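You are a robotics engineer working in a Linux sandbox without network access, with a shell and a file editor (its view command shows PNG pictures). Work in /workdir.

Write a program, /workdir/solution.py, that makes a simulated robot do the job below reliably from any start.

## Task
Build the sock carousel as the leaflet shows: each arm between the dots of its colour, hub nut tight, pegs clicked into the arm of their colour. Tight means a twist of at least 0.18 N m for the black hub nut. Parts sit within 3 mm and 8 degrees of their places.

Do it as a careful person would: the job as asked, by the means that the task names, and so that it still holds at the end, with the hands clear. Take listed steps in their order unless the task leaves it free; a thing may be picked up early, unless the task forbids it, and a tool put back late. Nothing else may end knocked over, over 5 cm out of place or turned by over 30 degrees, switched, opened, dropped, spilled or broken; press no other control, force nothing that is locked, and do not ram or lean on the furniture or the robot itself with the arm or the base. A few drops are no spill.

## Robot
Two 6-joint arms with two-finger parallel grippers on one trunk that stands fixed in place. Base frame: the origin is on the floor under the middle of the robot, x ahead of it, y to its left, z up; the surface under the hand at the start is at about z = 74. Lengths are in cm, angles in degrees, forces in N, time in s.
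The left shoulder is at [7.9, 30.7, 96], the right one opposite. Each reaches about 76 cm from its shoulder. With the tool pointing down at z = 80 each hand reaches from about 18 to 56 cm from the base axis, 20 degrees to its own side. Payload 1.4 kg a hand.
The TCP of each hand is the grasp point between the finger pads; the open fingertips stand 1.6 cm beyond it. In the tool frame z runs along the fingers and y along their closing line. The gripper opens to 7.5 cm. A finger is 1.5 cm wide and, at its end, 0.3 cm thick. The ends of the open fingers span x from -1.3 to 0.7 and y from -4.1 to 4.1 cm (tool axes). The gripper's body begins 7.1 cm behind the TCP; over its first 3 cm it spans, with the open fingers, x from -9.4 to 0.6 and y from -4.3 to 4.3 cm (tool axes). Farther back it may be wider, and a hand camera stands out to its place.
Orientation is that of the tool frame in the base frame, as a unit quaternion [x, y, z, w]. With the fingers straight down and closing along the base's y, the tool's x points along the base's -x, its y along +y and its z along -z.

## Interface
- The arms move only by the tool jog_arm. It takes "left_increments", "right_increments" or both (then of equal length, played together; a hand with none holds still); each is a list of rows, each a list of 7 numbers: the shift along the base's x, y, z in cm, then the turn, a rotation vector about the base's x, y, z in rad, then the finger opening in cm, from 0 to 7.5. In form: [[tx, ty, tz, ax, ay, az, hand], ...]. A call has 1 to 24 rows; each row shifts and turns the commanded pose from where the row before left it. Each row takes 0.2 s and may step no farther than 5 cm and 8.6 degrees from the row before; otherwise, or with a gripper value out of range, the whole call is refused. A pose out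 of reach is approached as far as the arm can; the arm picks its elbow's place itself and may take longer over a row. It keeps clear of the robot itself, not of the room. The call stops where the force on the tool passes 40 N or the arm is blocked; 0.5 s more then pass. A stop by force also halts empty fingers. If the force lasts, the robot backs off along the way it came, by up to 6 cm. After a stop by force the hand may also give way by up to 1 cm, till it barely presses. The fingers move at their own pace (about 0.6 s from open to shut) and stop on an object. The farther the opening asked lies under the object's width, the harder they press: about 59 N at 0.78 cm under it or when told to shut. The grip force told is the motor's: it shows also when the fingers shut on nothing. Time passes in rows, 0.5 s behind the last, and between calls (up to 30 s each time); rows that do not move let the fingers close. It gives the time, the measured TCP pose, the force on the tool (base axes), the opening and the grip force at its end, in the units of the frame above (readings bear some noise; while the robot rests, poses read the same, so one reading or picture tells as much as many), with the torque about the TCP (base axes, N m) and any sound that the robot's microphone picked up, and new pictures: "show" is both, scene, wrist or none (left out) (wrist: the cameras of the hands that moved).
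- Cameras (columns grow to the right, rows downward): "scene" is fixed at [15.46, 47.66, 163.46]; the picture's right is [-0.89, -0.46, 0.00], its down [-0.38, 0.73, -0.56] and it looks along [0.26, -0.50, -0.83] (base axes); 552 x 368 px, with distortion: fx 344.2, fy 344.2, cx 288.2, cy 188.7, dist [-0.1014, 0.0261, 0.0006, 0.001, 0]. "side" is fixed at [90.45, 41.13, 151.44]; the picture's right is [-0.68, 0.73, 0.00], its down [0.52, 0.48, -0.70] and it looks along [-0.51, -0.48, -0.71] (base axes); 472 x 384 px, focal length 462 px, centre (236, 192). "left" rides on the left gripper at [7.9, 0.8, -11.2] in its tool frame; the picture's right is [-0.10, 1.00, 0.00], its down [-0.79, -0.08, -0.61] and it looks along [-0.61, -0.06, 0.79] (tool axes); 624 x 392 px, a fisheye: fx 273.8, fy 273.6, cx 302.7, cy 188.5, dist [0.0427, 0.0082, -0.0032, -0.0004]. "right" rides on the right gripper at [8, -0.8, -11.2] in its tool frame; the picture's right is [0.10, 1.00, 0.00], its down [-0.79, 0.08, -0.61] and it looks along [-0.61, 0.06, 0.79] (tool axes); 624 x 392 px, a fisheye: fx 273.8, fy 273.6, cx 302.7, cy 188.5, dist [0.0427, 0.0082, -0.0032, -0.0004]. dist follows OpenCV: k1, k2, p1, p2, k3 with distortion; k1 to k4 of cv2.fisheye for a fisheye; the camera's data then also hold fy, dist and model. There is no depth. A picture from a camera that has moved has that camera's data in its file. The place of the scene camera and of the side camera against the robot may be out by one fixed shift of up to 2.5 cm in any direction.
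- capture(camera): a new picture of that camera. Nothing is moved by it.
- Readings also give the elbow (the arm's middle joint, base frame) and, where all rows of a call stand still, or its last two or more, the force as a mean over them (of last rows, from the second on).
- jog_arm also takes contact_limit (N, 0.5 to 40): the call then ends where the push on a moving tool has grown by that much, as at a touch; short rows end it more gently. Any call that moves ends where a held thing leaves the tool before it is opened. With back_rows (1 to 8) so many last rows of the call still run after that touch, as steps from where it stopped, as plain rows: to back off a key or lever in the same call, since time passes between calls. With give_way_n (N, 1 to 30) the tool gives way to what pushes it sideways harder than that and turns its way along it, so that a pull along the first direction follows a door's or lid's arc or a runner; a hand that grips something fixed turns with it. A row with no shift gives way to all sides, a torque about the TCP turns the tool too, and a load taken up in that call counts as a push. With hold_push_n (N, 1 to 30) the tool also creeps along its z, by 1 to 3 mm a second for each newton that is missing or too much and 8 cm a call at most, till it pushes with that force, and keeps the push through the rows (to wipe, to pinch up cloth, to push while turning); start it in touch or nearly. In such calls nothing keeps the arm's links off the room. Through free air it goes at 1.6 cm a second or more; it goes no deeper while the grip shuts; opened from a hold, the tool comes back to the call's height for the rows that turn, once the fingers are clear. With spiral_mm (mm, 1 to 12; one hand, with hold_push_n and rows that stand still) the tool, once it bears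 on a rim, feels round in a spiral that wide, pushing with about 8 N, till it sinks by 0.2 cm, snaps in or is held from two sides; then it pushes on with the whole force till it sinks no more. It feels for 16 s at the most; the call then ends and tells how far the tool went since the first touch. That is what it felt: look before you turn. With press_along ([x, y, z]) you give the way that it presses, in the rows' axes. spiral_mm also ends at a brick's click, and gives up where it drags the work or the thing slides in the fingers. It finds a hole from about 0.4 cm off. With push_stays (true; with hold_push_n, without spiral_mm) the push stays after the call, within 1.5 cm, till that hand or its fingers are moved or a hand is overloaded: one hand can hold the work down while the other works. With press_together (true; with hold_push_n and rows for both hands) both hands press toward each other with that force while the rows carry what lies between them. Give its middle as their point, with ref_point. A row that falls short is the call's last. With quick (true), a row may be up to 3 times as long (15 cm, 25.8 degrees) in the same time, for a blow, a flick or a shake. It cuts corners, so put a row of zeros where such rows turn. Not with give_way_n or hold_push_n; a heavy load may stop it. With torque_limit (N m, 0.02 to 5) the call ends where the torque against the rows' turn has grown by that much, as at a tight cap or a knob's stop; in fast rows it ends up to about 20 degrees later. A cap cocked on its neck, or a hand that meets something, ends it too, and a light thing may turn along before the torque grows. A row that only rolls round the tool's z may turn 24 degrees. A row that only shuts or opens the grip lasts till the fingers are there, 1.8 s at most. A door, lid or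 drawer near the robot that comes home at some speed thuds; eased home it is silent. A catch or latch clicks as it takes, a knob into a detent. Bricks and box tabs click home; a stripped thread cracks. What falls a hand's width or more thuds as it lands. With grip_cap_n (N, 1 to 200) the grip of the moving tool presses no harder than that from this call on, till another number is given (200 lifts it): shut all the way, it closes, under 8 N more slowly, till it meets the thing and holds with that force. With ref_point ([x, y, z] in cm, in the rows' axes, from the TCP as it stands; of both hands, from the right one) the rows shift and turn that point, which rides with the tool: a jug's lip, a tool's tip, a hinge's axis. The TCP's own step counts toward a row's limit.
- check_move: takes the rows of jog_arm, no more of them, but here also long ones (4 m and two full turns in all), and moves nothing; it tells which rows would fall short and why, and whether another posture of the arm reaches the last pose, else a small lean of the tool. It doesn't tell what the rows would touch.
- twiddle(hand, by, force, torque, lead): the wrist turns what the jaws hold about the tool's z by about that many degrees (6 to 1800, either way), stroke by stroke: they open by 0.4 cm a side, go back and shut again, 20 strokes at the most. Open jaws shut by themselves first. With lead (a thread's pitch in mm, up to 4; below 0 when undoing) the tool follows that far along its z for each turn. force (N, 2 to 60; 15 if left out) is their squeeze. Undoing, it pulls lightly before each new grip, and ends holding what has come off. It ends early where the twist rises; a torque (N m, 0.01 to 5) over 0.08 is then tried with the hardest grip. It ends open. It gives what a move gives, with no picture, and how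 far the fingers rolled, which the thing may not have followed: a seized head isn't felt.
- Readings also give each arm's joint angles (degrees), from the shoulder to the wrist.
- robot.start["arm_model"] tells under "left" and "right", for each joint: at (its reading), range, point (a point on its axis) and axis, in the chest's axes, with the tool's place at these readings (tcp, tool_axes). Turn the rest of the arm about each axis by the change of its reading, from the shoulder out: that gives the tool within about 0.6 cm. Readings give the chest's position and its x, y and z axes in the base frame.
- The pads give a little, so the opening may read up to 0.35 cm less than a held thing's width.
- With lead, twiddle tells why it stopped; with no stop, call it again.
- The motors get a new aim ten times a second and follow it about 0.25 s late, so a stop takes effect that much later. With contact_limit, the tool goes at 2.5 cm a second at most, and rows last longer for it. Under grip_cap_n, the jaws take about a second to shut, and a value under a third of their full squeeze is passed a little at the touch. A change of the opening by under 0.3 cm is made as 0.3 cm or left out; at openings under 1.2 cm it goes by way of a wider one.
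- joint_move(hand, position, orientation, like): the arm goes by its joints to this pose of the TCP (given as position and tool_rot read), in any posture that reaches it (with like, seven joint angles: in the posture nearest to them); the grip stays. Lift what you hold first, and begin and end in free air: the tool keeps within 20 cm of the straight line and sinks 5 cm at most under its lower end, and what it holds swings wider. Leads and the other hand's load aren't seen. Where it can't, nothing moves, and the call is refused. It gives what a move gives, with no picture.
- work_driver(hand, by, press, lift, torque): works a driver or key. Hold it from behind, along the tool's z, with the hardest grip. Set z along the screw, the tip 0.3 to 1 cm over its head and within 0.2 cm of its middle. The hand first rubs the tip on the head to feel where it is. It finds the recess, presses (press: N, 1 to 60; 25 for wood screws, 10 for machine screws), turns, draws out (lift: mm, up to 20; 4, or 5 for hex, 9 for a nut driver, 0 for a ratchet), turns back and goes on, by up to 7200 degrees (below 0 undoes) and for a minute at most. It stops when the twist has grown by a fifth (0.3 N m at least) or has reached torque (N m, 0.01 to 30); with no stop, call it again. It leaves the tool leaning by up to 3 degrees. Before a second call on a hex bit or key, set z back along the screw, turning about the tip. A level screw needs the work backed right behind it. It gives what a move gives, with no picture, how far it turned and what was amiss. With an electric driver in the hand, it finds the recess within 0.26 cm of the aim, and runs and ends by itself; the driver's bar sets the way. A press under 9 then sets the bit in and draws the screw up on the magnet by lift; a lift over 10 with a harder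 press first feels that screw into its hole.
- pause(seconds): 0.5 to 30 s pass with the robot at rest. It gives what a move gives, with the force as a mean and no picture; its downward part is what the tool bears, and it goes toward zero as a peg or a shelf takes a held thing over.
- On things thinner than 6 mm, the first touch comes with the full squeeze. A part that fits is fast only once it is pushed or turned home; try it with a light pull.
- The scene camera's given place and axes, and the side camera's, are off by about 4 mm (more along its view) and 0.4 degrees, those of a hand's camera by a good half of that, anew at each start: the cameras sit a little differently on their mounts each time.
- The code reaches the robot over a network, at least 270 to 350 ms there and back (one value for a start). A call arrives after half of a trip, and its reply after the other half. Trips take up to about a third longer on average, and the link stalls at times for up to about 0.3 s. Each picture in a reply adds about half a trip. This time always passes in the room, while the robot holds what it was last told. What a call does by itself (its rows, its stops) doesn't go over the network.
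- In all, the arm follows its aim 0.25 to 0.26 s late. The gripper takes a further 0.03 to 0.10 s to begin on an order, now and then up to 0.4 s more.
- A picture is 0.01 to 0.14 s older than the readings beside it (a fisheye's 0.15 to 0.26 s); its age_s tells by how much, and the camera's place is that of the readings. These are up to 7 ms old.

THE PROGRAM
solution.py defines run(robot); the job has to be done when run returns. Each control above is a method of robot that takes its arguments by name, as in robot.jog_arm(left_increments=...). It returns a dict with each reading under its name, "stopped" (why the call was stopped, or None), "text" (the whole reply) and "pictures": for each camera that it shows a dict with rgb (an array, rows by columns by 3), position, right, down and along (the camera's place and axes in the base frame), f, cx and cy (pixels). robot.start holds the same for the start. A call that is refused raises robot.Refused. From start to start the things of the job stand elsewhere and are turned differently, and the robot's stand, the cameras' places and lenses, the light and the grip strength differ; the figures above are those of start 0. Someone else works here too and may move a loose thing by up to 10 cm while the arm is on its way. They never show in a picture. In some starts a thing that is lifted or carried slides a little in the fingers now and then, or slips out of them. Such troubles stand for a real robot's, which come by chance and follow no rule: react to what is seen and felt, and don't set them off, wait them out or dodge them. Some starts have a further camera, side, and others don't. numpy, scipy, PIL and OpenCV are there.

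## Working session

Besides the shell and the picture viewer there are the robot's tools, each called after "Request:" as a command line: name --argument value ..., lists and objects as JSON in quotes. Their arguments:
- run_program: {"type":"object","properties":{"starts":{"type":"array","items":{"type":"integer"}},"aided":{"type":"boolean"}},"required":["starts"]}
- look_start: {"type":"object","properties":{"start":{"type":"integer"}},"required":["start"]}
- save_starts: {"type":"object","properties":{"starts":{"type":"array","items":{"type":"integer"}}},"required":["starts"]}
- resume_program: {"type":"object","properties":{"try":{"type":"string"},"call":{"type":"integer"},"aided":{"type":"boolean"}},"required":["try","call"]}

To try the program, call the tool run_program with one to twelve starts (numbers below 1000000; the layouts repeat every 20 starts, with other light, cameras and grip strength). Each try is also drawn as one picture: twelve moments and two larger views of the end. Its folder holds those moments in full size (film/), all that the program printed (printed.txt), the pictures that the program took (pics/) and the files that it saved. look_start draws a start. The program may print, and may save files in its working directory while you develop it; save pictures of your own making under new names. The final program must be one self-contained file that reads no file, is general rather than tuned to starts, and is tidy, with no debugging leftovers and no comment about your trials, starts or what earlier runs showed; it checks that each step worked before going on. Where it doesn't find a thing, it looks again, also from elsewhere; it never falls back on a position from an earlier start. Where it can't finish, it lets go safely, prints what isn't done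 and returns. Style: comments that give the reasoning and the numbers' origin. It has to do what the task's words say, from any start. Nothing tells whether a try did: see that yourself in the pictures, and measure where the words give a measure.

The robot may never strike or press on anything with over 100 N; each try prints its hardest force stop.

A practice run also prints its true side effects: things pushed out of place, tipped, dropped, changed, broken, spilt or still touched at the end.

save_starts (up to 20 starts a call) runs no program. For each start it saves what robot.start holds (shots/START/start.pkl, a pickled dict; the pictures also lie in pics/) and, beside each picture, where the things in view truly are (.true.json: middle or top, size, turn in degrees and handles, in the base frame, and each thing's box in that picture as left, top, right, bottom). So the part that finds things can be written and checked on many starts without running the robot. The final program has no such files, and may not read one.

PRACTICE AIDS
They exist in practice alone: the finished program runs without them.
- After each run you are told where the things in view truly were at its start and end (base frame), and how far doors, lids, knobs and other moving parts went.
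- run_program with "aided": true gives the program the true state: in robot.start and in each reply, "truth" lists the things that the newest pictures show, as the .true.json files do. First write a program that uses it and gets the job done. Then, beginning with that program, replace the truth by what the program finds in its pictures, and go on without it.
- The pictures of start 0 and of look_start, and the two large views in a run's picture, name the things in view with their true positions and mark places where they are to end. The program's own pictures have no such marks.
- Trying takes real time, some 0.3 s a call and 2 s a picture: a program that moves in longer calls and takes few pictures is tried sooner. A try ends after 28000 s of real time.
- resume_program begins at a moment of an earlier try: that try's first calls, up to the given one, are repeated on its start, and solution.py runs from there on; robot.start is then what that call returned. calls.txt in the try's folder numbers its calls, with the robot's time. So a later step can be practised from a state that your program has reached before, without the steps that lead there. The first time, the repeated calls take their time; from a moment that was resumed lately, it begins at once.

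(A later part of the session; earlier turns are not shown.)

```bash
cd /workdir/dev; cat src/p5.py src/p6.py
```

```text
# ------------------------------------------------------------------------- motion

# How far each joint trails its aim, going up and going down, from friction (measured).
LAG_UP = np.array([0.45, 1.35, 1.0, 1.9, 0.85, 0.65])
LAG_DOWN = np.array([0.45, 1.6, 1.1, 1.05, 0.85, 0.65])
STIFFNESS = np.array([80, 80, 80, 10, 10, 10])  # N m per radian (measured)
RUN_UP = 2.5  # the length of a settling stroke


def gripper_balls(opening):
    """Balls (x, y, z, radius) that fill the gripper, its camera and its wrist."""
    balls = []
    # Slices of a finger: z, thickness, and x at its back; its front is at x = 0.8.
    for z, thick, back in ((1.4, 0.3, -0.8), (0.2, 0.45, -1.6), (-1.3, 0.7, -2.6),
                           (-2.8, 1.25, -3.6), (-4.6, 2.0, -4.7)):
        for x in np.linspace(0.8 - thick / 2, back + thick / 2, 3):
            balls += [(x, side * (opening + thick) / 2, z, thick / 2) for side in (1, -1)]
    balls += itertools.product((-0.5, -3, -6, -8.3), (-3.8, -1.3, 1.3, 3.8), (-7.3, -10), [1.2])
    balls += [(8.8, y, -12.4, 2.0) for y in (-0.8, 0.8)]  # the hands mirror each other
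    balls += [(x, 0, -12.6, 1.2) for x in (2, 4, 6)] + [(-4.4, 0, z, 4.0) for z in (-14, -19)]
    return np.array(balls)


def body_balls(body):
    """Balls along the longest side of a part's boxes, in the part's own frame."""
    balls = []
    for box, half in zip(body.shape.boxes, body.shape.halves):
        radius, longest = np.sort(half)[1], np.argmax(half)
        span = half[longest] - radius
        for along in np.linspace(-span, span, 1 + math.ceil(span / 0.7)):
            balls.append((*carry(box, along * np.eye(3)[longest]), min(radius, 1.5)))
    return np.array(balls)


class Hand(Body):
    """One arm. As a body, it is the tool's true frame as far as that is known."""

    def __init__(self, robot, name):
        super().__init__(name + " hand", "dark", Shape())
        self.robot, self.name = robot, name
        self.side = 1 if name == "left" else -1
        self.root = at(*(np.round(robot.start["chest position"]) + [6, 30 * self.side, 0]))
        # The true frame is that of the read joints plus six angle errors, then shifted.
        self.errors = np.zeros(9)
        self.doubt = np.diag([2.0] + [3.0] * 5 + [1.5] * 3) ** 2
        self.snapped = False
        self.read(robot.start)
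        self.aim, self.opening = self.reading, min(self.width, 7.5)
        self.joints_seen, self.lag = self.joints, np.zeros(6)
        self.held, self.parked = None, False
        self.find_mount(robot.start["pictures"][name])

    def find_mount(self, picture):
        """The camera sits some millimetres off its stated place on the hand. Where the
        fingers show in its picture tells by how much."""
        camera = at(*picture["position"])
        axes = np.transpose([picture["right"], picture["down"], picture["along"]])
        camera[:3, :3] = Rotation.from_matrix(axes).as_matrix()
        self.mount = inverse(self.reading) @ camera
        fingers = Body("fingers", "dark", fingers_shape(self.width))
        fingers.put(at(), slack((0.3, 0.3, 0.3)), self)
        view = View(picture, self, masked=False)
        view.fit([fingers], [fingers], (20, 14, 10, 6, 3, 2))
        if view.support(fingers) > 0.5:
            self.mount = inverse(fingers.local()) @ self.mount

    def read(self, reply):
        self.reply = reply
        self.snapped |= "heard: snap" in reply.get("text", "")
        self.reading = at(*reply[self.name + "_position"])
        self.reading[:3, :3] = Rotation.from_quat(reply[self.name + "_tool_rot"]).as_matrix()
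        self.joints = joints_for(inverse(self.root) @ self.reading)
        self.width = reply[self.name + "_grip_width"]
        self.put(self.frame_at(self.joints), FIXED)

    def frame_at(self, joints):
        return at(*self.errors[6:]) @ self.root @ tool_at(joints + self.errors[:6])

    def solve(self, frame):
        """The joint readings that put the tool at a true frame; None if there are none."""
        joints = joints_for(inverse(at(*self.errors[6:]) @ self.root) @ frame)
        if joints is None:
            return None
        joints = joints - self.errors[:6]
        return joints if (LOWEST < joints).all() and (joints < HIGHEST).all() else None

    def reach(self, frame):
        joints = self.solve(frame)
        if joints is None:
            raise Trouble(f"the {self} cannot reach its aim")
        return joints

    def calibrate(self):
        """Explain the frame that a picture gave by the errors (a Kalman filter step).
        The errors change with posture, by about a degree across the board."""
        seen, before = self.frame(), self.errors
        moved = min(np.abs(self.joints - self.joints_seen).max(), 80)
        self.doubt += np.diag([0.15 + 0.012 * moved] * 6 + [0.03 + 0.003 * moved] * 3) ** 2
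        for _ in range(4):
            effect = np.hstack([jacobian(self.joints + self.errors[:6]), np.eye(6, 3)])
            gain = self.doubt @ effect.T @ inverse(effect @ self.doubt @ effect.T + 1e-4 * np.eye(6))
            miss = gap(self.frame_at(self.joints), seen)
            self.errors = before + gain @ (miss + effect @ (self.errors - before))
        self.doubt = (np.eye(9) - gain @ effect) @ self.doubt
        self.joints_seen = self.joints
        self.put(self.frame_at(self.joints), FIXED)

    def picture(self):
        self.put(self.frame_at(self.joints), WANDER)
        return View(self.robot.capture(camera=self.name)["pictures"][self.name], self)

    def aimed_joints(self):
        return joints_for(inverse(self.root) @ self.aim)

    def send(self, path):
        """Aim at these joint angles, one row each."""
        rows = []
        for joints in path:
            goal = self.root @ tool_at(joints)
            step = gap(self.aim, goal)
            count = max(1, math.ceil(np.linalg.norm(step[:3]) / 4.8),
                        math.ceil(np.linalg.norm(step[3:]) / 8.4))  # a row's limits
            shift = np.round(step[:3] / count, 2)  # the robot rounds likewise
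            row = [*shift, *np.radians(step[3:] / count), self.opening]
            rows += count * [[float(number) for number in row]]
            goal[:3, 3] = self.aim[:3, 3] + count * shift
            self.aim = goal
        for first in range(0, len(rows), 24):
            self.read(self.robot.jog_arm(**{self.name + "_increments": rows[first:first + 24]}))
            if self.reply["stopped"]:
                self.aim, self.lag = self.reading, np.zeros(6)
                raise Trouble(f"the {self} was stopped: {self.reply['stopped']}")

    def follow(self, path, force=0):
        """Move through these joint angles, each aim leading by the friction's lag."""
        aims, last = [], self.joints
        for joints in path:
            step, last = joints - last, joints
            self.lag = np.where(step > 0.1, LAG_UP, np.where(step < -0.1, -LAG_DOWN, self.lag))
            aims.append(joints + self.lag + self.push_offset(force, joints))
        self.send(aims + 2 * aims[-1:])  # it takes that long to come to rest

    def relax(self):
        """Aim at where the arm is, so that it neither pushes nor springs when it lets go."""
        self.lag = np.zeros(6)
        self.send([self.joints])

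    def set_opening(self, opening):
        self.opening = opening
        self.send([self.aimed_joints()] * 2)

    def let_go(self, opening):
        self.relax()
        self.set_opening(opening)
        self.held = None

    def rise(self, height):
        path = self.climb(self.frame(), self.frame()[2, 3] + height)
        if path is None:
            raise Trouble(f"the {self} cannot rise")
        self.follow(path[1:])

    def balls(self):
        balls = gripper_balls(self.width)
        if self.held:
            part = body_balls(self.held)
            part[:, :3] = carry(self.held.local(), part[:, :3])
            balls = np.vstack([balls, part])
        return balls

    def raised(self, frame, height):
        """The joints for a frame lifted to a height. The reach shrinks with height, so
        the tool leans outward as far as it must."""
        lifted = at(z=height - frame[2, 3]) @ frame
        out = lifted[:3, 3] - self.root[:3, 3]
        axis = np.cross(out, UP) / np.linalg.norm(out[:2])
        for lean in range(0, 41, 2):
            joints = self.solve(nudged(lifted, np.r_[0, 0, 0, lean * axis]))
            if joints is not None and (joints[2] > 38 or height <= frame[2, 3]):
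                return joints
        return None

    def climb(self, frame, height):
        """The path straight up from a frame to a height; None if it is out of reach."""
        count = max(math.ceil((height - frame[2, 3]) / 1.5), 0)
        path = [self.raised(frame, z) for z in np.linspace(frame[2, 3], height, count + 1)]
        return None if any(joints is None for joints in path) else path

    def sweep(self, start, end, pace=3.5):
        """A path on which all joints turn evenly; pace is in cm a row."""
        step = gap(self.frame_at(start), self.frame_at(end))
        length = max(np.linalg.norm(step[:3]), np.linalg.norm(step[3:]) / 2)
        count = math.ceil(length / pace) + 2
        share = np.linspace(0, 1, count + 1)[1:]
        share -= 0.6 * np.sin(2 * np.pi * share) / (2 * np.pi)  # a gentle start and end
        return list(start + np.outer(share, end - start))

    def stroke(self, goal, way, bias):
        """Come down on a frame so that friction holds each joint back by a known amount:
        all first back off against their way, then creep along it."""
        line = [self.reach(at(z=z) @ goal) for z in np.linspace(RUN_UP, 0, 9)]
        lag = np.where(way > 0, LAG_UP, -LAG_DOWN)
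        back = line[0] - lag - way + bias
        self.lag = lag + bias
        self.send([(self.aimed_joints() + back) / 2, back, back, line[0] + bias]
                  + [joints + self.lag for joints in line + line[-1:]])
        return line[-1] - self.joints

    def descent(self, depth):
        """The aims that go on straight down from the present aim."""
        frame, aimed = self.frame(), self.aimed_joints()
        depths = np.linspace(0, depth, 2 + int(abs(depth) / 0.3))[1:]
        return [aimed + self.reach(at(z=-down) @ frame) - self.joints for down in depths]

    def wiggle(self):
        """Aims that rock the tool about the vertical while it circles by some millimetres.
        Friction swallows about half of both."""
        aimed, steer = self.aimed_joints(), inverse(jacobian(self.joints + self.errors[:6]))
        phases = np.linspace(0, 2 * np.pi, 17)[1:-1]
        return [aimed + steer @ [0.45 * np.sin(phase), 0.45 * np.sin(2 * phase), 0,
                                 0, 0, 2.5 * np.sin(3 * phase)] for phase in phases] + [aimed]

    def push_offset(self, force, joints):
        """By how much the aim must lie beyond the joints for a plain downward force."""
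        levers = np.degrees(jacobian(joints + self.errors[:6])[2]) / 100
        return np.degrees(-force * levers / STIFFNESS)


# ------------------------------------------------------------------------ the job

class Kind:
    """How a kind of part is handled. Heights are over the part's own origin."""

    def __init__(self, tips, top, opening, widths, spots, marks, gripped, in_hand):
        self.tips = tips  # how low the fingertips go
        self.hover = top - tips + 0.6  # from the grasp up to where the fingers are clear
        self.opening, self.widths = opening, widths  # to come with; read when it is held
        self.spots = spots  # where along its x it can be gripped
        self.marks = np.array(marks, float)  # the points that have to meet their places
        # Its slack as the fingers shut, and from one picture to the next while it is held.
        self.gripped, self.in_hand = gripped, in_hand

    def grasp(self, yaw, lean, spot=0):
        """The tool's frame. The pads' middle lies 0.7 from their end."""
        low = 0.7 * math.cos(math.radians(lean)) + 0.75 * abs(math.sin(math.radians(lean)))
        return at(spot, 0, self.tips + low) @ pointing(yaw, lean) @ at(*-PADS)


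KINDS = {
    "arm": Kind(0.3, COLLAR_TOP, 2.8, (1.0, 1.6), (0, 4.4, -4.4), [(HOLE, 0, 0), (-HOLE, 0, 0)],
                ((0.25, 0.25, 0.02), (1, 2, 2)), ((0.1, 0.1, 0.03), (0.7, 1, 1))),
    "peg": Kind(3.9, 7.2, 3.0, (0.8, 1.4), (0,), [(0, 0, 0)],
                ((0.05, 0.1, 0.02), (1, 0.7, 0.5)), ((0.02, 0.05, 0.06), (0.7, 1, 0.3))),
    "nut": Kind(0.65, NUT_HEIGHT, 5.4, (2.8, 3.6), (0,), [(0, 0, 0)],
                ((0.25, 0.25, 0.02), (0, 0, 0)), ((0.1, 0.1, 0.03), (0, 0, 0))),
}

# The share of its outline that has to fit in a close view. An arm fits by 0.6 with a socket
# taken for a pin hole, and the black nut by little more where it truly is.
PROOF = {"arm": 0.72, "peg": 0.5, "nut": 0.38}

# Places to look from, 21 over the board: x, y towards the hand's side, yaw and lean.
LOOKOUTS = [(-10, 23, 0, 4), (-6, 27, 0, 25), (-14, 8, 0, 0), (-6, 5, -10, 20),
            (-14, 36, 15, 0), (-2, 38, 10, 20), (-18, 22, 0, -5), (0, 18, -20, 28)]
HOPELESS = 1000  # the cost of a part that is not found, or that no hand can take


def strain(joints):
    """A cost for postures near the joints' limits, where the arm steers worst."""
    excess = [60 - joints[2], abs(joints[3]) - 65, abs(joints[4]) - 45, abs(joints[5]) - 85]
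    return (np.maximum(excess, 0) ** 2).sum() / 25


class Builder:
    def __init__(self, robot):
        self.robot, self.kit = robot, Kit()
        self.hands = [Hand(robot, "right"), Hand(robot, "left")]
        self.fitted = []
        self.origin = None  # where the part in hand was taken from
        self.idling = []  # the twists read while the nut ran free
        self.surveyed = self.tight = False

    # -- getting about

    def clearance(self, frames, balls, ignore=()):
        """The least room between balls on the tool, at any of these frames, and the scene."""
        points = np.vstack([carry(frame, balls[:, :3]) for frame in frames])
        kit = self.kit
        bodies = [b for b in kit.known if b not in ignore and b.lineage()[-1] not in self.hands]
        room = Boxes(bodies).distance(points) if bodies else np.full(len(points), np.inf)
        if kit.board in kit.known:
            # The leaflet stands 4 cm or more beyond the board and leans away from it.
            x, _, z = carry(inverse(kit.board.frame()), points).T
            room = np.minimum(room, 18.0 + 0.2 * z - x)
        return (room - np.tile(balls[:, 3], len(frames))).min()

    def route(self, hand, start, goal, balls):
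        """Up, across and down, as low as is safe: a part that slips out falls least."""
        best, floor = (-np.inf, None), max(start[2, 3], goal[2, 3])
        for height in floor + np.arange(0, 16, 1.5):
            up, down = hand.climb(start, height), hand.climb(goal, height)
            if up is None or down is None:
                continue
            across = hand.sweep(up[-1], down[-1], pace=1.2)
            room = self.clearance([hand.frame_at(joints) for joints in across], balls)
            if room > best[0]:
                across = hand.sweep(up[-1], down[-1])
                best = room, up[1:] + up[-1:] + across + down[::-1]
            if room > 2.0:  # the arm may stray or sag by over a centimetre on its way
                break
        return best

    def travel(self, hand, goal):
        for other in self.hands:
            if other is not hand:
                self.park(other)
        room, path = self.route(hand, hand.frame(), goal, hand.balls())
        if room < 0.5:
            raise Trouble(f"no clear way for the {hand}")
        hand.parked = False
        hand.follow(path)

    def park(self, hand):
        """Out of the other hand's way, and clear of the work."""
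        if hand.parked:
            return
        goal = at(25, 44 * hand.side, MAT + 21) @ pointing(25 * hand.side, 0)
        room, path = self.route(hand, hand.frame(), goal, hand.balls())
        if room < 0.5:
            raise Trouble(f"no clear way for the {hand}")
        hand.follow(path)
        hand.parked = True

    # -- looking

    def look(self, hand):
        """Take a picture, and correct the hand's frame and the model by it."""
        kit, view = self.kit, hand.picture()
        standing = [body for body in kit.known if body is not hand.held]
        view.align(standing, kit.known)
        view.fit(kit.known, kit.known, steady=[b for b in kit.known if b.parent is hand])
        # The wheel may have been moved, so it has to fit as well as the rest does.
        on_wheel = [body for body in standing if kit.wheel in body.lineage()]
        groups = on_wheel, [body for body in standing if body not in on_wheel]
        if view.support(*standing) < 0.45 or any(
                view.count(*group) > 60 and view.support(*group) < 0.3 for group in groups):
            hand.put(hand.frame_at(hand.joints), FIXED)
            raise Lost(hand)
        kit.keep_fit(view)
        hand.calibrate()
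        for part in kit.known:
            loose = part.parent is None and view.count(part) > 20 and view.support(part) < 0.9
            if loose or part.parent is hand:
                kit.refit(view, part)
        return view

    def locate(self, hand):
        """Let a hand find the wheel and the board, from one place after another."""
        kit, side = self.kit, hand.side
        if not hand.held:
            hand.opening = 7.5
        for x, y, yaw, lean in ((33, 6, -10, 15), (30, 14, 0, 8), (32, -2, -25, 22),
                                (28, 2, -20, 0), (32, 20, -25, 22)):
            self.travel(hand, at(x, y * side, MAT + 24) @ pointing(yaw * side, lean))
            view = hand.picture()
            if kit.find_base(view):
                view.fit(kit.known, kit.known)
                kit.keep_fit(view)
                hand.calibrate()
                kit.find_parts(view)
                return
        raise Trouble(f"the {hand}'s camera does not find the wheel and the board")

    def scout(self, part):
        """Look over the board, first where a part last was, till it is found."""
        kit, lookouts = self.kit, []
        for hand, (x, y, yaw, lean) in itertools.product(self.hands, LOOKOUTS):
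            frame = kit.board.frame() @ at(x, y * hand.side, 21)
            frame = at(*frame[:3, 3]) @ pointing(yaw * hand.side, lean)
            if hand.solve(frame) is not None:
                lookouts.append((hand, frame))
        lookouts.sort(key=lambda entry: np.linalg.norm((entry[1] - part.frame())[:2, 3]))
        while part not in kit.known:
            if not lookouts:
                raise Trouble(f"the {part} is not to be found")
            hand, frame = lookouts.pop(0)
            hand.opening = 7.5
            self.travel(hand, frame)
            kit.find_parts(self.look(hand))

    def survey(self):
        """Find all parts. Each hand looks at its own end of the board, from two places."""
        for hand in self.hands:
            self.locate(hand)
            for x, y, yaw, lean in LOOKOUTS[:2]:
                frame = self.kit.board.frame() @ at(x, y * hand.side, 21)
                self.travel(hand, at(*frame[:3, 3]) @ pointing(yaw * hand.side, lean))
                self.kit.find_parts(self.look(hand))
        self.surveyed = True

    # -- planning

    def grasps(self, part):
        """Ways to have a part in hand: (hand, the tool's frame on the part, cost)."""
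        if part.parent in self.hands:
            yield part.parent, inverse(part.local()), 0
            return
        kind = KINDS[part.kind]
        yaws = range(0, 360, 30) if part.kind == "nut" else (0, 180)
        for hand, yaw, lean, spot in itertools.product(self.hands, yaws, range(-15, 51, 5),
                                                       kind.spots):
            grasp = kind.grasp(yaw, lean, spot)
            ends = [hand.solve(at(z=z) @ part.frame() @ grasp) for z in (0, kind.hover + RUN_UP)]
            if all(joints is not None for joints in ends):
                awkward = abs(lean - 5) + max(lean - 35, 0) + 10 * abs(spot)
                yield hand, grasp, awkward + max(map(strain, ends))

    def plan(self, part, goals):
        """The cheapest (cost, hand, grasp, goal) that takes a part to one of the goals."""
        balls = gripper_balls(KINDS[part.kind].opening)
        options = []
        for (hand, grasp, cost), goal in itertools.product(self.grasps(part), goals):
            ends = [hand.solve(at(z=z) @ goal @ grasp) for z in (0, 2 + RUN_UP)]
            if all(joints is not None for joints in ends):
                twist = 0.05 * (abs(ends[0][4]) + abs(ends[0][5]))
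                options.append((cost + max(map(strain, ends)) + twist, hand, grasp, goal))
        best = None
        for cost, hand, grasp, goal in sorted(options, key=lambda option: option[0]):
            if best and cost > best[0]:
                break
            sites = [goal] if hand.held else [part.frame(), goal]
            frames = [at(z=z) @ site @ grasp for site in sites for z in (0.8, 3)]
            room = self.clearance(frames, balls, [part])
            cost += 25 * max(1.1 - room, 0)
            if room > 0.25 and (not best or cost < best[0]):
                best = cost, hand, grasp, goal
        return best

    def cost(self, part, goals):
        plan = self.plan(part, goals) if part in self.kit.known else None
        return plan[0] if plan else HOPELESS
```

```bash
cd /workdir/dev; cat src/p7.py
```

```text
    # -- fine moves

    def settle(self, hand, goal, marks, tolerance, watch):
        """Come down on goal(), again and again, till the marks (points on the tool) lie
        over their places within the tolerance. The goal follows what the pictures show."""
        def miss():
            return np.linalg.norm((carry(goal(), marks) - carry(hand.frame(), marks))[:, :2],
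                                  axis=1).max()

        self.travel(hand, at(z=RUN_UP + 1) @ goal())
        watch(self.look(hand))
        descent = hand.reach(goal()) - hand.reach(at(z=RUN_UP) @ goal())
        # The first stroke may sag by half a centimetre, so it aims that much higher.
        way, bias = np.where(descent < -0.05, -1, 1), -0.5 / RUN_UP * descent
        for count in range(12):
            # A stroke scatters by most of a millimetre, so the bias is a running mean.
            bias = bias + hand.stroke(goal(), way, bias) / min(count + 1, 2.5)
            allowed = tolerance * (1 + 0.1 * count)
            if count == 0 or miss() < allowed:
                watch(self.look(hand))
                if miss() < allowed:
                    return
        raise Trouble(f"the {hand} does not settle")

    def straddle(self, hand, part, grasp):
        """Bring the open fingers down on either side of a part."""
        kind, planned = KINDS[part.kind], part.frame()

        def watch(view):
            if view.support(part) < PROOF[part.kind] and part not in self.fitted:
                self.kit.forget(part)
                self.kit.find_parts(view)
            if part not in self.kit.known or np.linalg.norm((part.frame() - planned)[:, 3]) > 1:
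                raise Trouble(f"the {part} is not where it was")

        def goal(height=kind.hover):
            return at(z=height) @ part.frame() @ grasp

        hand.opening = kind.opening
        self.settle(hand, goal, [(1, 0, 1), (-1, 0, 1)], 0.25, watch)
        hand.send(hand.descent(hand.frame()[2, 3] - goal(0)[2, 3]))

    def shut(self, hand, part, grasp):
        """Shut the fingers on a part. Gives its frame, now square and centred between them."""
        kind = KINDS[part.kind]
        hand.set_opening(0)
        if not kind.widths[0] < hand.width < kind.widths[1]:
            hand.let_go(kind.opening)
            raise Trouble(f"the {part} is not between the fingers")
        pads = carry(grasp, PADS)
        pivot, closing = part.frame() @ at(*pads), hand.frame()[:3, 1]
        aside = (hand.frame() - pivot)[:3, 3] @ closing
        swing = np.degrees(np.cross(pivot[:3, :3] @ grasp[:3, 1], closing))
        return nudged(pivot, np.r_[aside * closing, swing]) @ at(*-pads)

    def pick(self, hand, part, grasp):
        kind, pads = KINDS[part.kind], carry(grasp, PADS)
        self.straddle(hand, part, grasp)
        centred = self.shut(hand, part, grasp)
        self.origin = part.local(), part.spread, part.parent
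        # Seen while it still stands on its support, its height in the hand is known.
        part.put(centred, slack(*kind.gripped, pads))
        hand.held = part
        try:
            self.look(hand)
        finally:
            part.put(inverse(hand.frame()) @ part.frame(), slack(*kind.in_hand, pads), hand)
        hand.rise(3)

    def take(self, part, base, seats):
        """Get a part into a hand that can bring it to one of the seats on a base."""
        goals = [base.frame() @ seat for seat in seats]
        plan = self.plan(part, goals)
        if not plan:
            raise Trouble(f"no way to take the {part} to its place")
        _, hand, grasp, goal = plan
        seat = inverse(base.frame()) @ goal
        if not hand.held:
            self.pick(hand, part, grasp)
        return hand, lambda: base.frame() @ seat

    def bring(self, hand, place, hover, tolerance):
        """Carry the held part to hover over place(). Gives the height that it got."""
        part = hand.held

        def watch(view):
            # Before things of its own colour, next to nothing of its outline can be judged.
            if view.count(part) > 12 and view.support(part) < 0.3:
                raise Trouble(f"the {part} is not seen in the fingers")

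        def goal():
            return at(z=hover) @ place() @ inverse(part.local())

        self.settle(hand, goal, carry(part.local(), KINDS[part.kind].marks), tolerance, watch)
        return part.frame()[2, 3] - place()[2, 3]

    def release(self, hand, frame, spread, parent):
        """Leave the held part where it is expected, and rise clear of it."""
        part = hand.held
        kind = KINDS[part.kind]
        part.put(inverse(parent.frame()) @ frame if parent else frame, spread, parent)
        hand.let_go(kind.opening)
        hand.rise(kind.hover + 1.5)

    def put_back(self, hand):
        local, spread, parent = self.origin
        frame = parent.frame() @ local if parent else local
        hand.send(hand.descent(self.bring(hand, lambda: frame, 1.6, 0.15) + 0.1))
        self.release(hand, frame, spread, parent)

    def set_down(self, hand):
        """Lower the held part onto whatever lies below it, and let go."""
        depth = next((down for down in np.arange(0, 30, 0.3) if self.clearance(
            [at(z=-down) @ hand.frame()], hand.balls()) < 0.1), 0)
        hand.send(hand.descent(depth))
        self.release(hand, hand.held.frame(), LOOSE, None)

    # -- the steps of the leaflet

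    def arm_seats(self, arm):
        """The frames of an arm on its pins; it fits either way round."""
        return [turn(2, BEARINGS[arm.tint]) @ at((RIM_PIN + HUB_PIN) / 2, 0, RIM_TOP, yaw)
                for yaw in (0, 180)]

    def next_arm(self):
        """The easiest goes first, so one that is hemmed in waits for its neighbours."""
        kit = self.kit
        return min((arm for arm in kit.arms.values() if arm not in self.fitted),
                   key=lambda arm: self.cost(arm, kit.wheel.frame() @ self.arm_seats(arm)))

    def fit_arm(self, arm):
        wheel, marks = self.kit.wheel, KINDS["arm"].marks
        arm.shape = arm_shape(arm.tint)
        hand, place = self.take(arm, wheel, self.arm_seats(arm))

        def lies_within(height):
            """Whether it is seen with both ends that low; on the pins' tips it is 0.8 up."""
            view = self.look(hand)
            ends = carry(inverse(place()) @ arm.frame(), marks)
            return ends[:, 2].max() < height and (hand.held or view.support(arm) > PROOF["arm"])

        for _ in range(3):
            hand.send(hand.descent(self.bring(hand, place, PIN_TOP - RIM_TOP + 0.5, 0.08) + 0.3))
            if lies_within(0.5):
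                break
            hand.send(hand.wiggle())
            if lies_within(0.5):
                break
            hand.rise(3)
        else:
            raise Trouble(f"the {arm} does not go onto its pins")
        arm.shape = arm_shape(arm.tint, open_holes=False)
        self.release(hand, place(), slack((0.1, 0.1, 0.3), (2, 3, 1)), wheel)
        if not lies_within(0.3):
            arm.put(arm.frame(), PROPPED)
            raise Trouble(f"the {arm} does not lie on its pins")
        arm.put(arm.anchor, PINNED, wheel)
        self.fitted.append(arm)

    def fit_nut(self, nut):
        """Set the nut on the stud, where it sinks to the start of its thread."""
        wheel = self.kit.wheel
        hand, place = self.take(nut, wheel, [at(z=NUT_START, yaw=yaw) for yaw in range(0, 360, 30)])
        for _ in range(4):
            hand.send(hand.descent(self.bring(hand, place, STUD_TOP - NUT_START + 0.5, 0.12) + 0.4))
            self.look(hand)
            if nut.frame()[2, 3] - place()[2, 3] < 0.4:
                break
            hand.rise(3)
        else:
            raise Trouble("the nut does not go onto the stud")
        self.fitted.append(nut)
        self.release(hand, wheel.frame() @ at(z=NUT_START), THREADED, wheel)

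    def widest_arc(self):
        """The hand, the lean and the run of yaws that turn the nut farthest in one grip.
        At a lean of 15 the wrist stands on the nut's axis, so the arm moves least."""
        arcs = []
        for hand, lean in itertools.product(self.hands, (15, 20, 25, 30)):
            def reached(yaw):
                frame = self.kit.wheel.frame() @ KINDS["nut"].grasp(yaw, lean)
                ends = [hand.solve(at(z=z) @ frame) for z in (NUT_SEAT, NUT_START + 4.5)]
                return all(joints is not None and joints[2] > 36 for joints in ends)

            arcs += [(hand, lean, list(yaws)[1:-1])
                     for good, yaws in itertools.groupby(range(180, -181, -5), reached) if good]
        arcs = [arc for arc in arcs if len(arc[2]) > 8]
        if not arcs:
            raise Trouble("no hand can turn the nut")
        return max(arcs, key=lambda arc: len(arc[2]) - arc[1] / 2)

    def tighten(self, nut):
        kind = KINDS["nut"]
        for _ in range(30):  # six turns in all
            hand, lean, yaws = self.widest_arc()
            grasp = kind.grasp(yaws[0], lean)
            self.straddle(hand, nut, grasp)
            try:
                self.wind(hand, self.shut(hand, nut, grasp), yaws[0] - yaws[-1])
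            finally:
                hand.let_go(kind.opening)
                hand.rise(kind.hover + 1.5)
            if self.tight:
                self.look(hand)
                self.tight = nut.local()[2, 3] < NUT_SEAT + 0.3
                break
        if not self.tight:
            raise Trouble("the nut does not get tight on the arms")

    def wind(self, hand, frame, angle):
        """Turn the gripped nut clockwise by an angle, or till it is tight.

        The wheel lies loose, so the hand presses it onto the mat with 15 N, which holds
        about 0.6 N m. From the seat on, the twist grows by up to 0.04 N m a degree.
        """
        nut, axis, start = self.kit.nut, at(*frame[:3, 3]), hand.frame()
        height, turned, twists = nut.local()[2, 3], 0, []
        while turned < angle and not self.tight:
            step = min(10 if height < NUT_SEAT + 0.25 else 45, angle - turned)
            stops = turned + np.linspace(0, step, 1 + math.ceil(step / 7.5))[1:]
            path = [hand.reach(axis @ at(z=-PITCH * stop / 360, yaw=-stop) @ inverse(axis) @ start)
                    for stop in stops]
            hand.follow(path, force=15)
            turned += step
            # The reading includes the joints' friction, as felt while the nut ran free.
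            reading = hand.reply[hand.name + "_ft_torque"][2]
            if height > NUT_SEAT + 0.2 or not self.idling:
                self.idling.append(reading)
            twists.append(reading - np.median(self.idling))
            # A twist that stays somewhat lower means that the wheel is turning along.
            self.tight = twists[-1] > TIGHT or len(twists) > 3 and min(twists[-4:]) > 0.7 * TIGHT
        nut.put(at(z=max(height - PITCH * turned / 360, NUT_SEAT)), THREADED, self.kit.wheel)

    def sockets(self, colour, inner):
        """The frames of a latched peg on its arm. It swivels, so any yaw will do."""
        arm = self.kit.arms[colour]
        outward = np.sign(arm.anchor[:3, 3] @ arm.anchor[:3, 0])
        return [at((-SOCKET if inner else SOCKET) * outward, 0, PEG_FOOT, yaw)
                for yaw in range(0, 360, 15)]

    def inner_pegs_due(self):
        return sum(peg in self.fitted for peg in self.kit.pegs) < len(BEARINGS)

    def next_peg(self):
        """The hardest goes first, while its neighbours leave room."""
        def cost(peg, inner):
            return self.cost(peg, self.kit.arms[peg.tint].frame() @ self.sockets(peg.tint, inner))

        choices = []
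        for colour in BEARINGS:
            pegs = [peg for peg in self.kit.pegs if peg.tint == colour and peg not in self.fitted]
            if len(pegs) == 2:
                # Its twin has to reach the outer socket later.
                pairs = [(cost(a, True), cost(b, False), a) for a, b in (pegs, pegs[::-1])]
                choices.append(min(pairs, key=lambda pair: pair[0] + pair[1])[::2])
            elif pegs and not self.inner_pegs_due():
                choices.append((cost(pegs[0], False), pegs[0]))
        return max(choices, key=lambda choice: choice[0] % HOPELESS)[1]

    def fit_peg(self, peg):
        arm, inner = self.kit.arms[peg.tint], self.inner_pegs_due()
        hand, place = self.take(peg, arm, self.sockets(peg.tint, inner))
        hand.snapped = False
        try:
            for _ in range(4):
                self.press(hand, self.bring(hand, place, COLLAR_TOP - PEG_FOOT + 0.6, 0.1))
                if hand.snapped:
                    break
                hand.relax()
                hand.rise(3)
            else:
                raise Trouble(f"the {peg} does not click")
        finally:
            # The jolt of the click can stop the arm; a latched peg must never be lifted.
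            if hand.snapped:
                self.fitted.append(peg)
                self.release(hand, place(), UPRIGHT, arm)
        self.look(hand)

    def press(self, hand, height):
        """Lower a peg into its socket and push harder till it snaps, at 5 to 25 N."""
        hand.send(hand.descent(height))
        aimed, offset = hand.aimed_joints(), hand.push_offset(1, hand.joints)
        force = 0
        while not hand.snapped and force < 34:
            hand.send([aimed + offset * (force + more) for more in (1, 2, 3, 4)])
            force += 4
        if force:
            hand.send([aimed + offset * less for less in np.linspace(force, 0, 5)[1:]])

    # -- the whole job

    def undone(self):
        kit = self.kit
        return [part for part in (*kit.arms.values(), kit.nut, *kit.pegs) if part not in self.fitted]

    def advance(self):
        """Do the step that is due. A part that is in hand already goes on."""
        undone = self.undone()
        if not self.surveyed:
            return self.survey()
        if self.kit.nut in self.fitted and not self.tight:
            return self.tighten(self.kit.nut)
        choose, fit = {"arm": (self.next_arm, self.fit_arm),
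                       "nut": (lambda: self.kit.nut, self.fit_nut),
                       "peg": (self.next_peg, self.fit_peg)}[undone[0].kind]
        part = next((hand.held for hand in self.hands if hand.held), None) or choose()
        self.scout(part)
        return fit(part)

    def recover(self, trouble):
        """Bring the model back in line with what the hands hold and see."""
        for hand in self.hands:
            if hand.held and hand.width < KINDS[hand.held.kind].widths[0] - 0.3:
                print(f"the {hand.held} has slipped out")
                hand.held.put(hand.held.frame(), LOOSE)
                self.kit.forget(hand.held)
                hand.held = None
        if isinstance(trouble, Lost):
            self.locate(trouble.hand)

    def build(self):
        """Go through the steps. One that fails is tried afresh, every other time with a new grip."""
        troubles = []
        while self.undone() and len(troubles) < 10:
            try:
                if troubles:
                    self.recover(troubles[-1])
                for hand in self.hands:
                    if hand.held and len(troubles) % 2 == 0:
                        self.put_back(hand)
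                self.advance()
                troubles = []
            except Trouble as trouble:
                print(trouble)
                troubles.append(trouble)

    def finish(self):
        """Put down what is still held, and take the hands clear."""
        self.recover(None)
        for hand in self.hands:
            for action in (self.put_back, self.set_down, self.park):
                try:
                    if hand.held or action == self.park:
                        action(hand)
                except Trouble as trouble:
                    print(trouble)


def run(robot):
    builder = Builder(robot)
    builder.build()
    builder.finish()
    undone = [f"the {part} is not fitted" for part in builder.undone()]
    if not builder.tight:
        undone.append("the nut is not tight")
    print("Not done: " + ", ".join(undone) if undone else "The carousel is built.")
```

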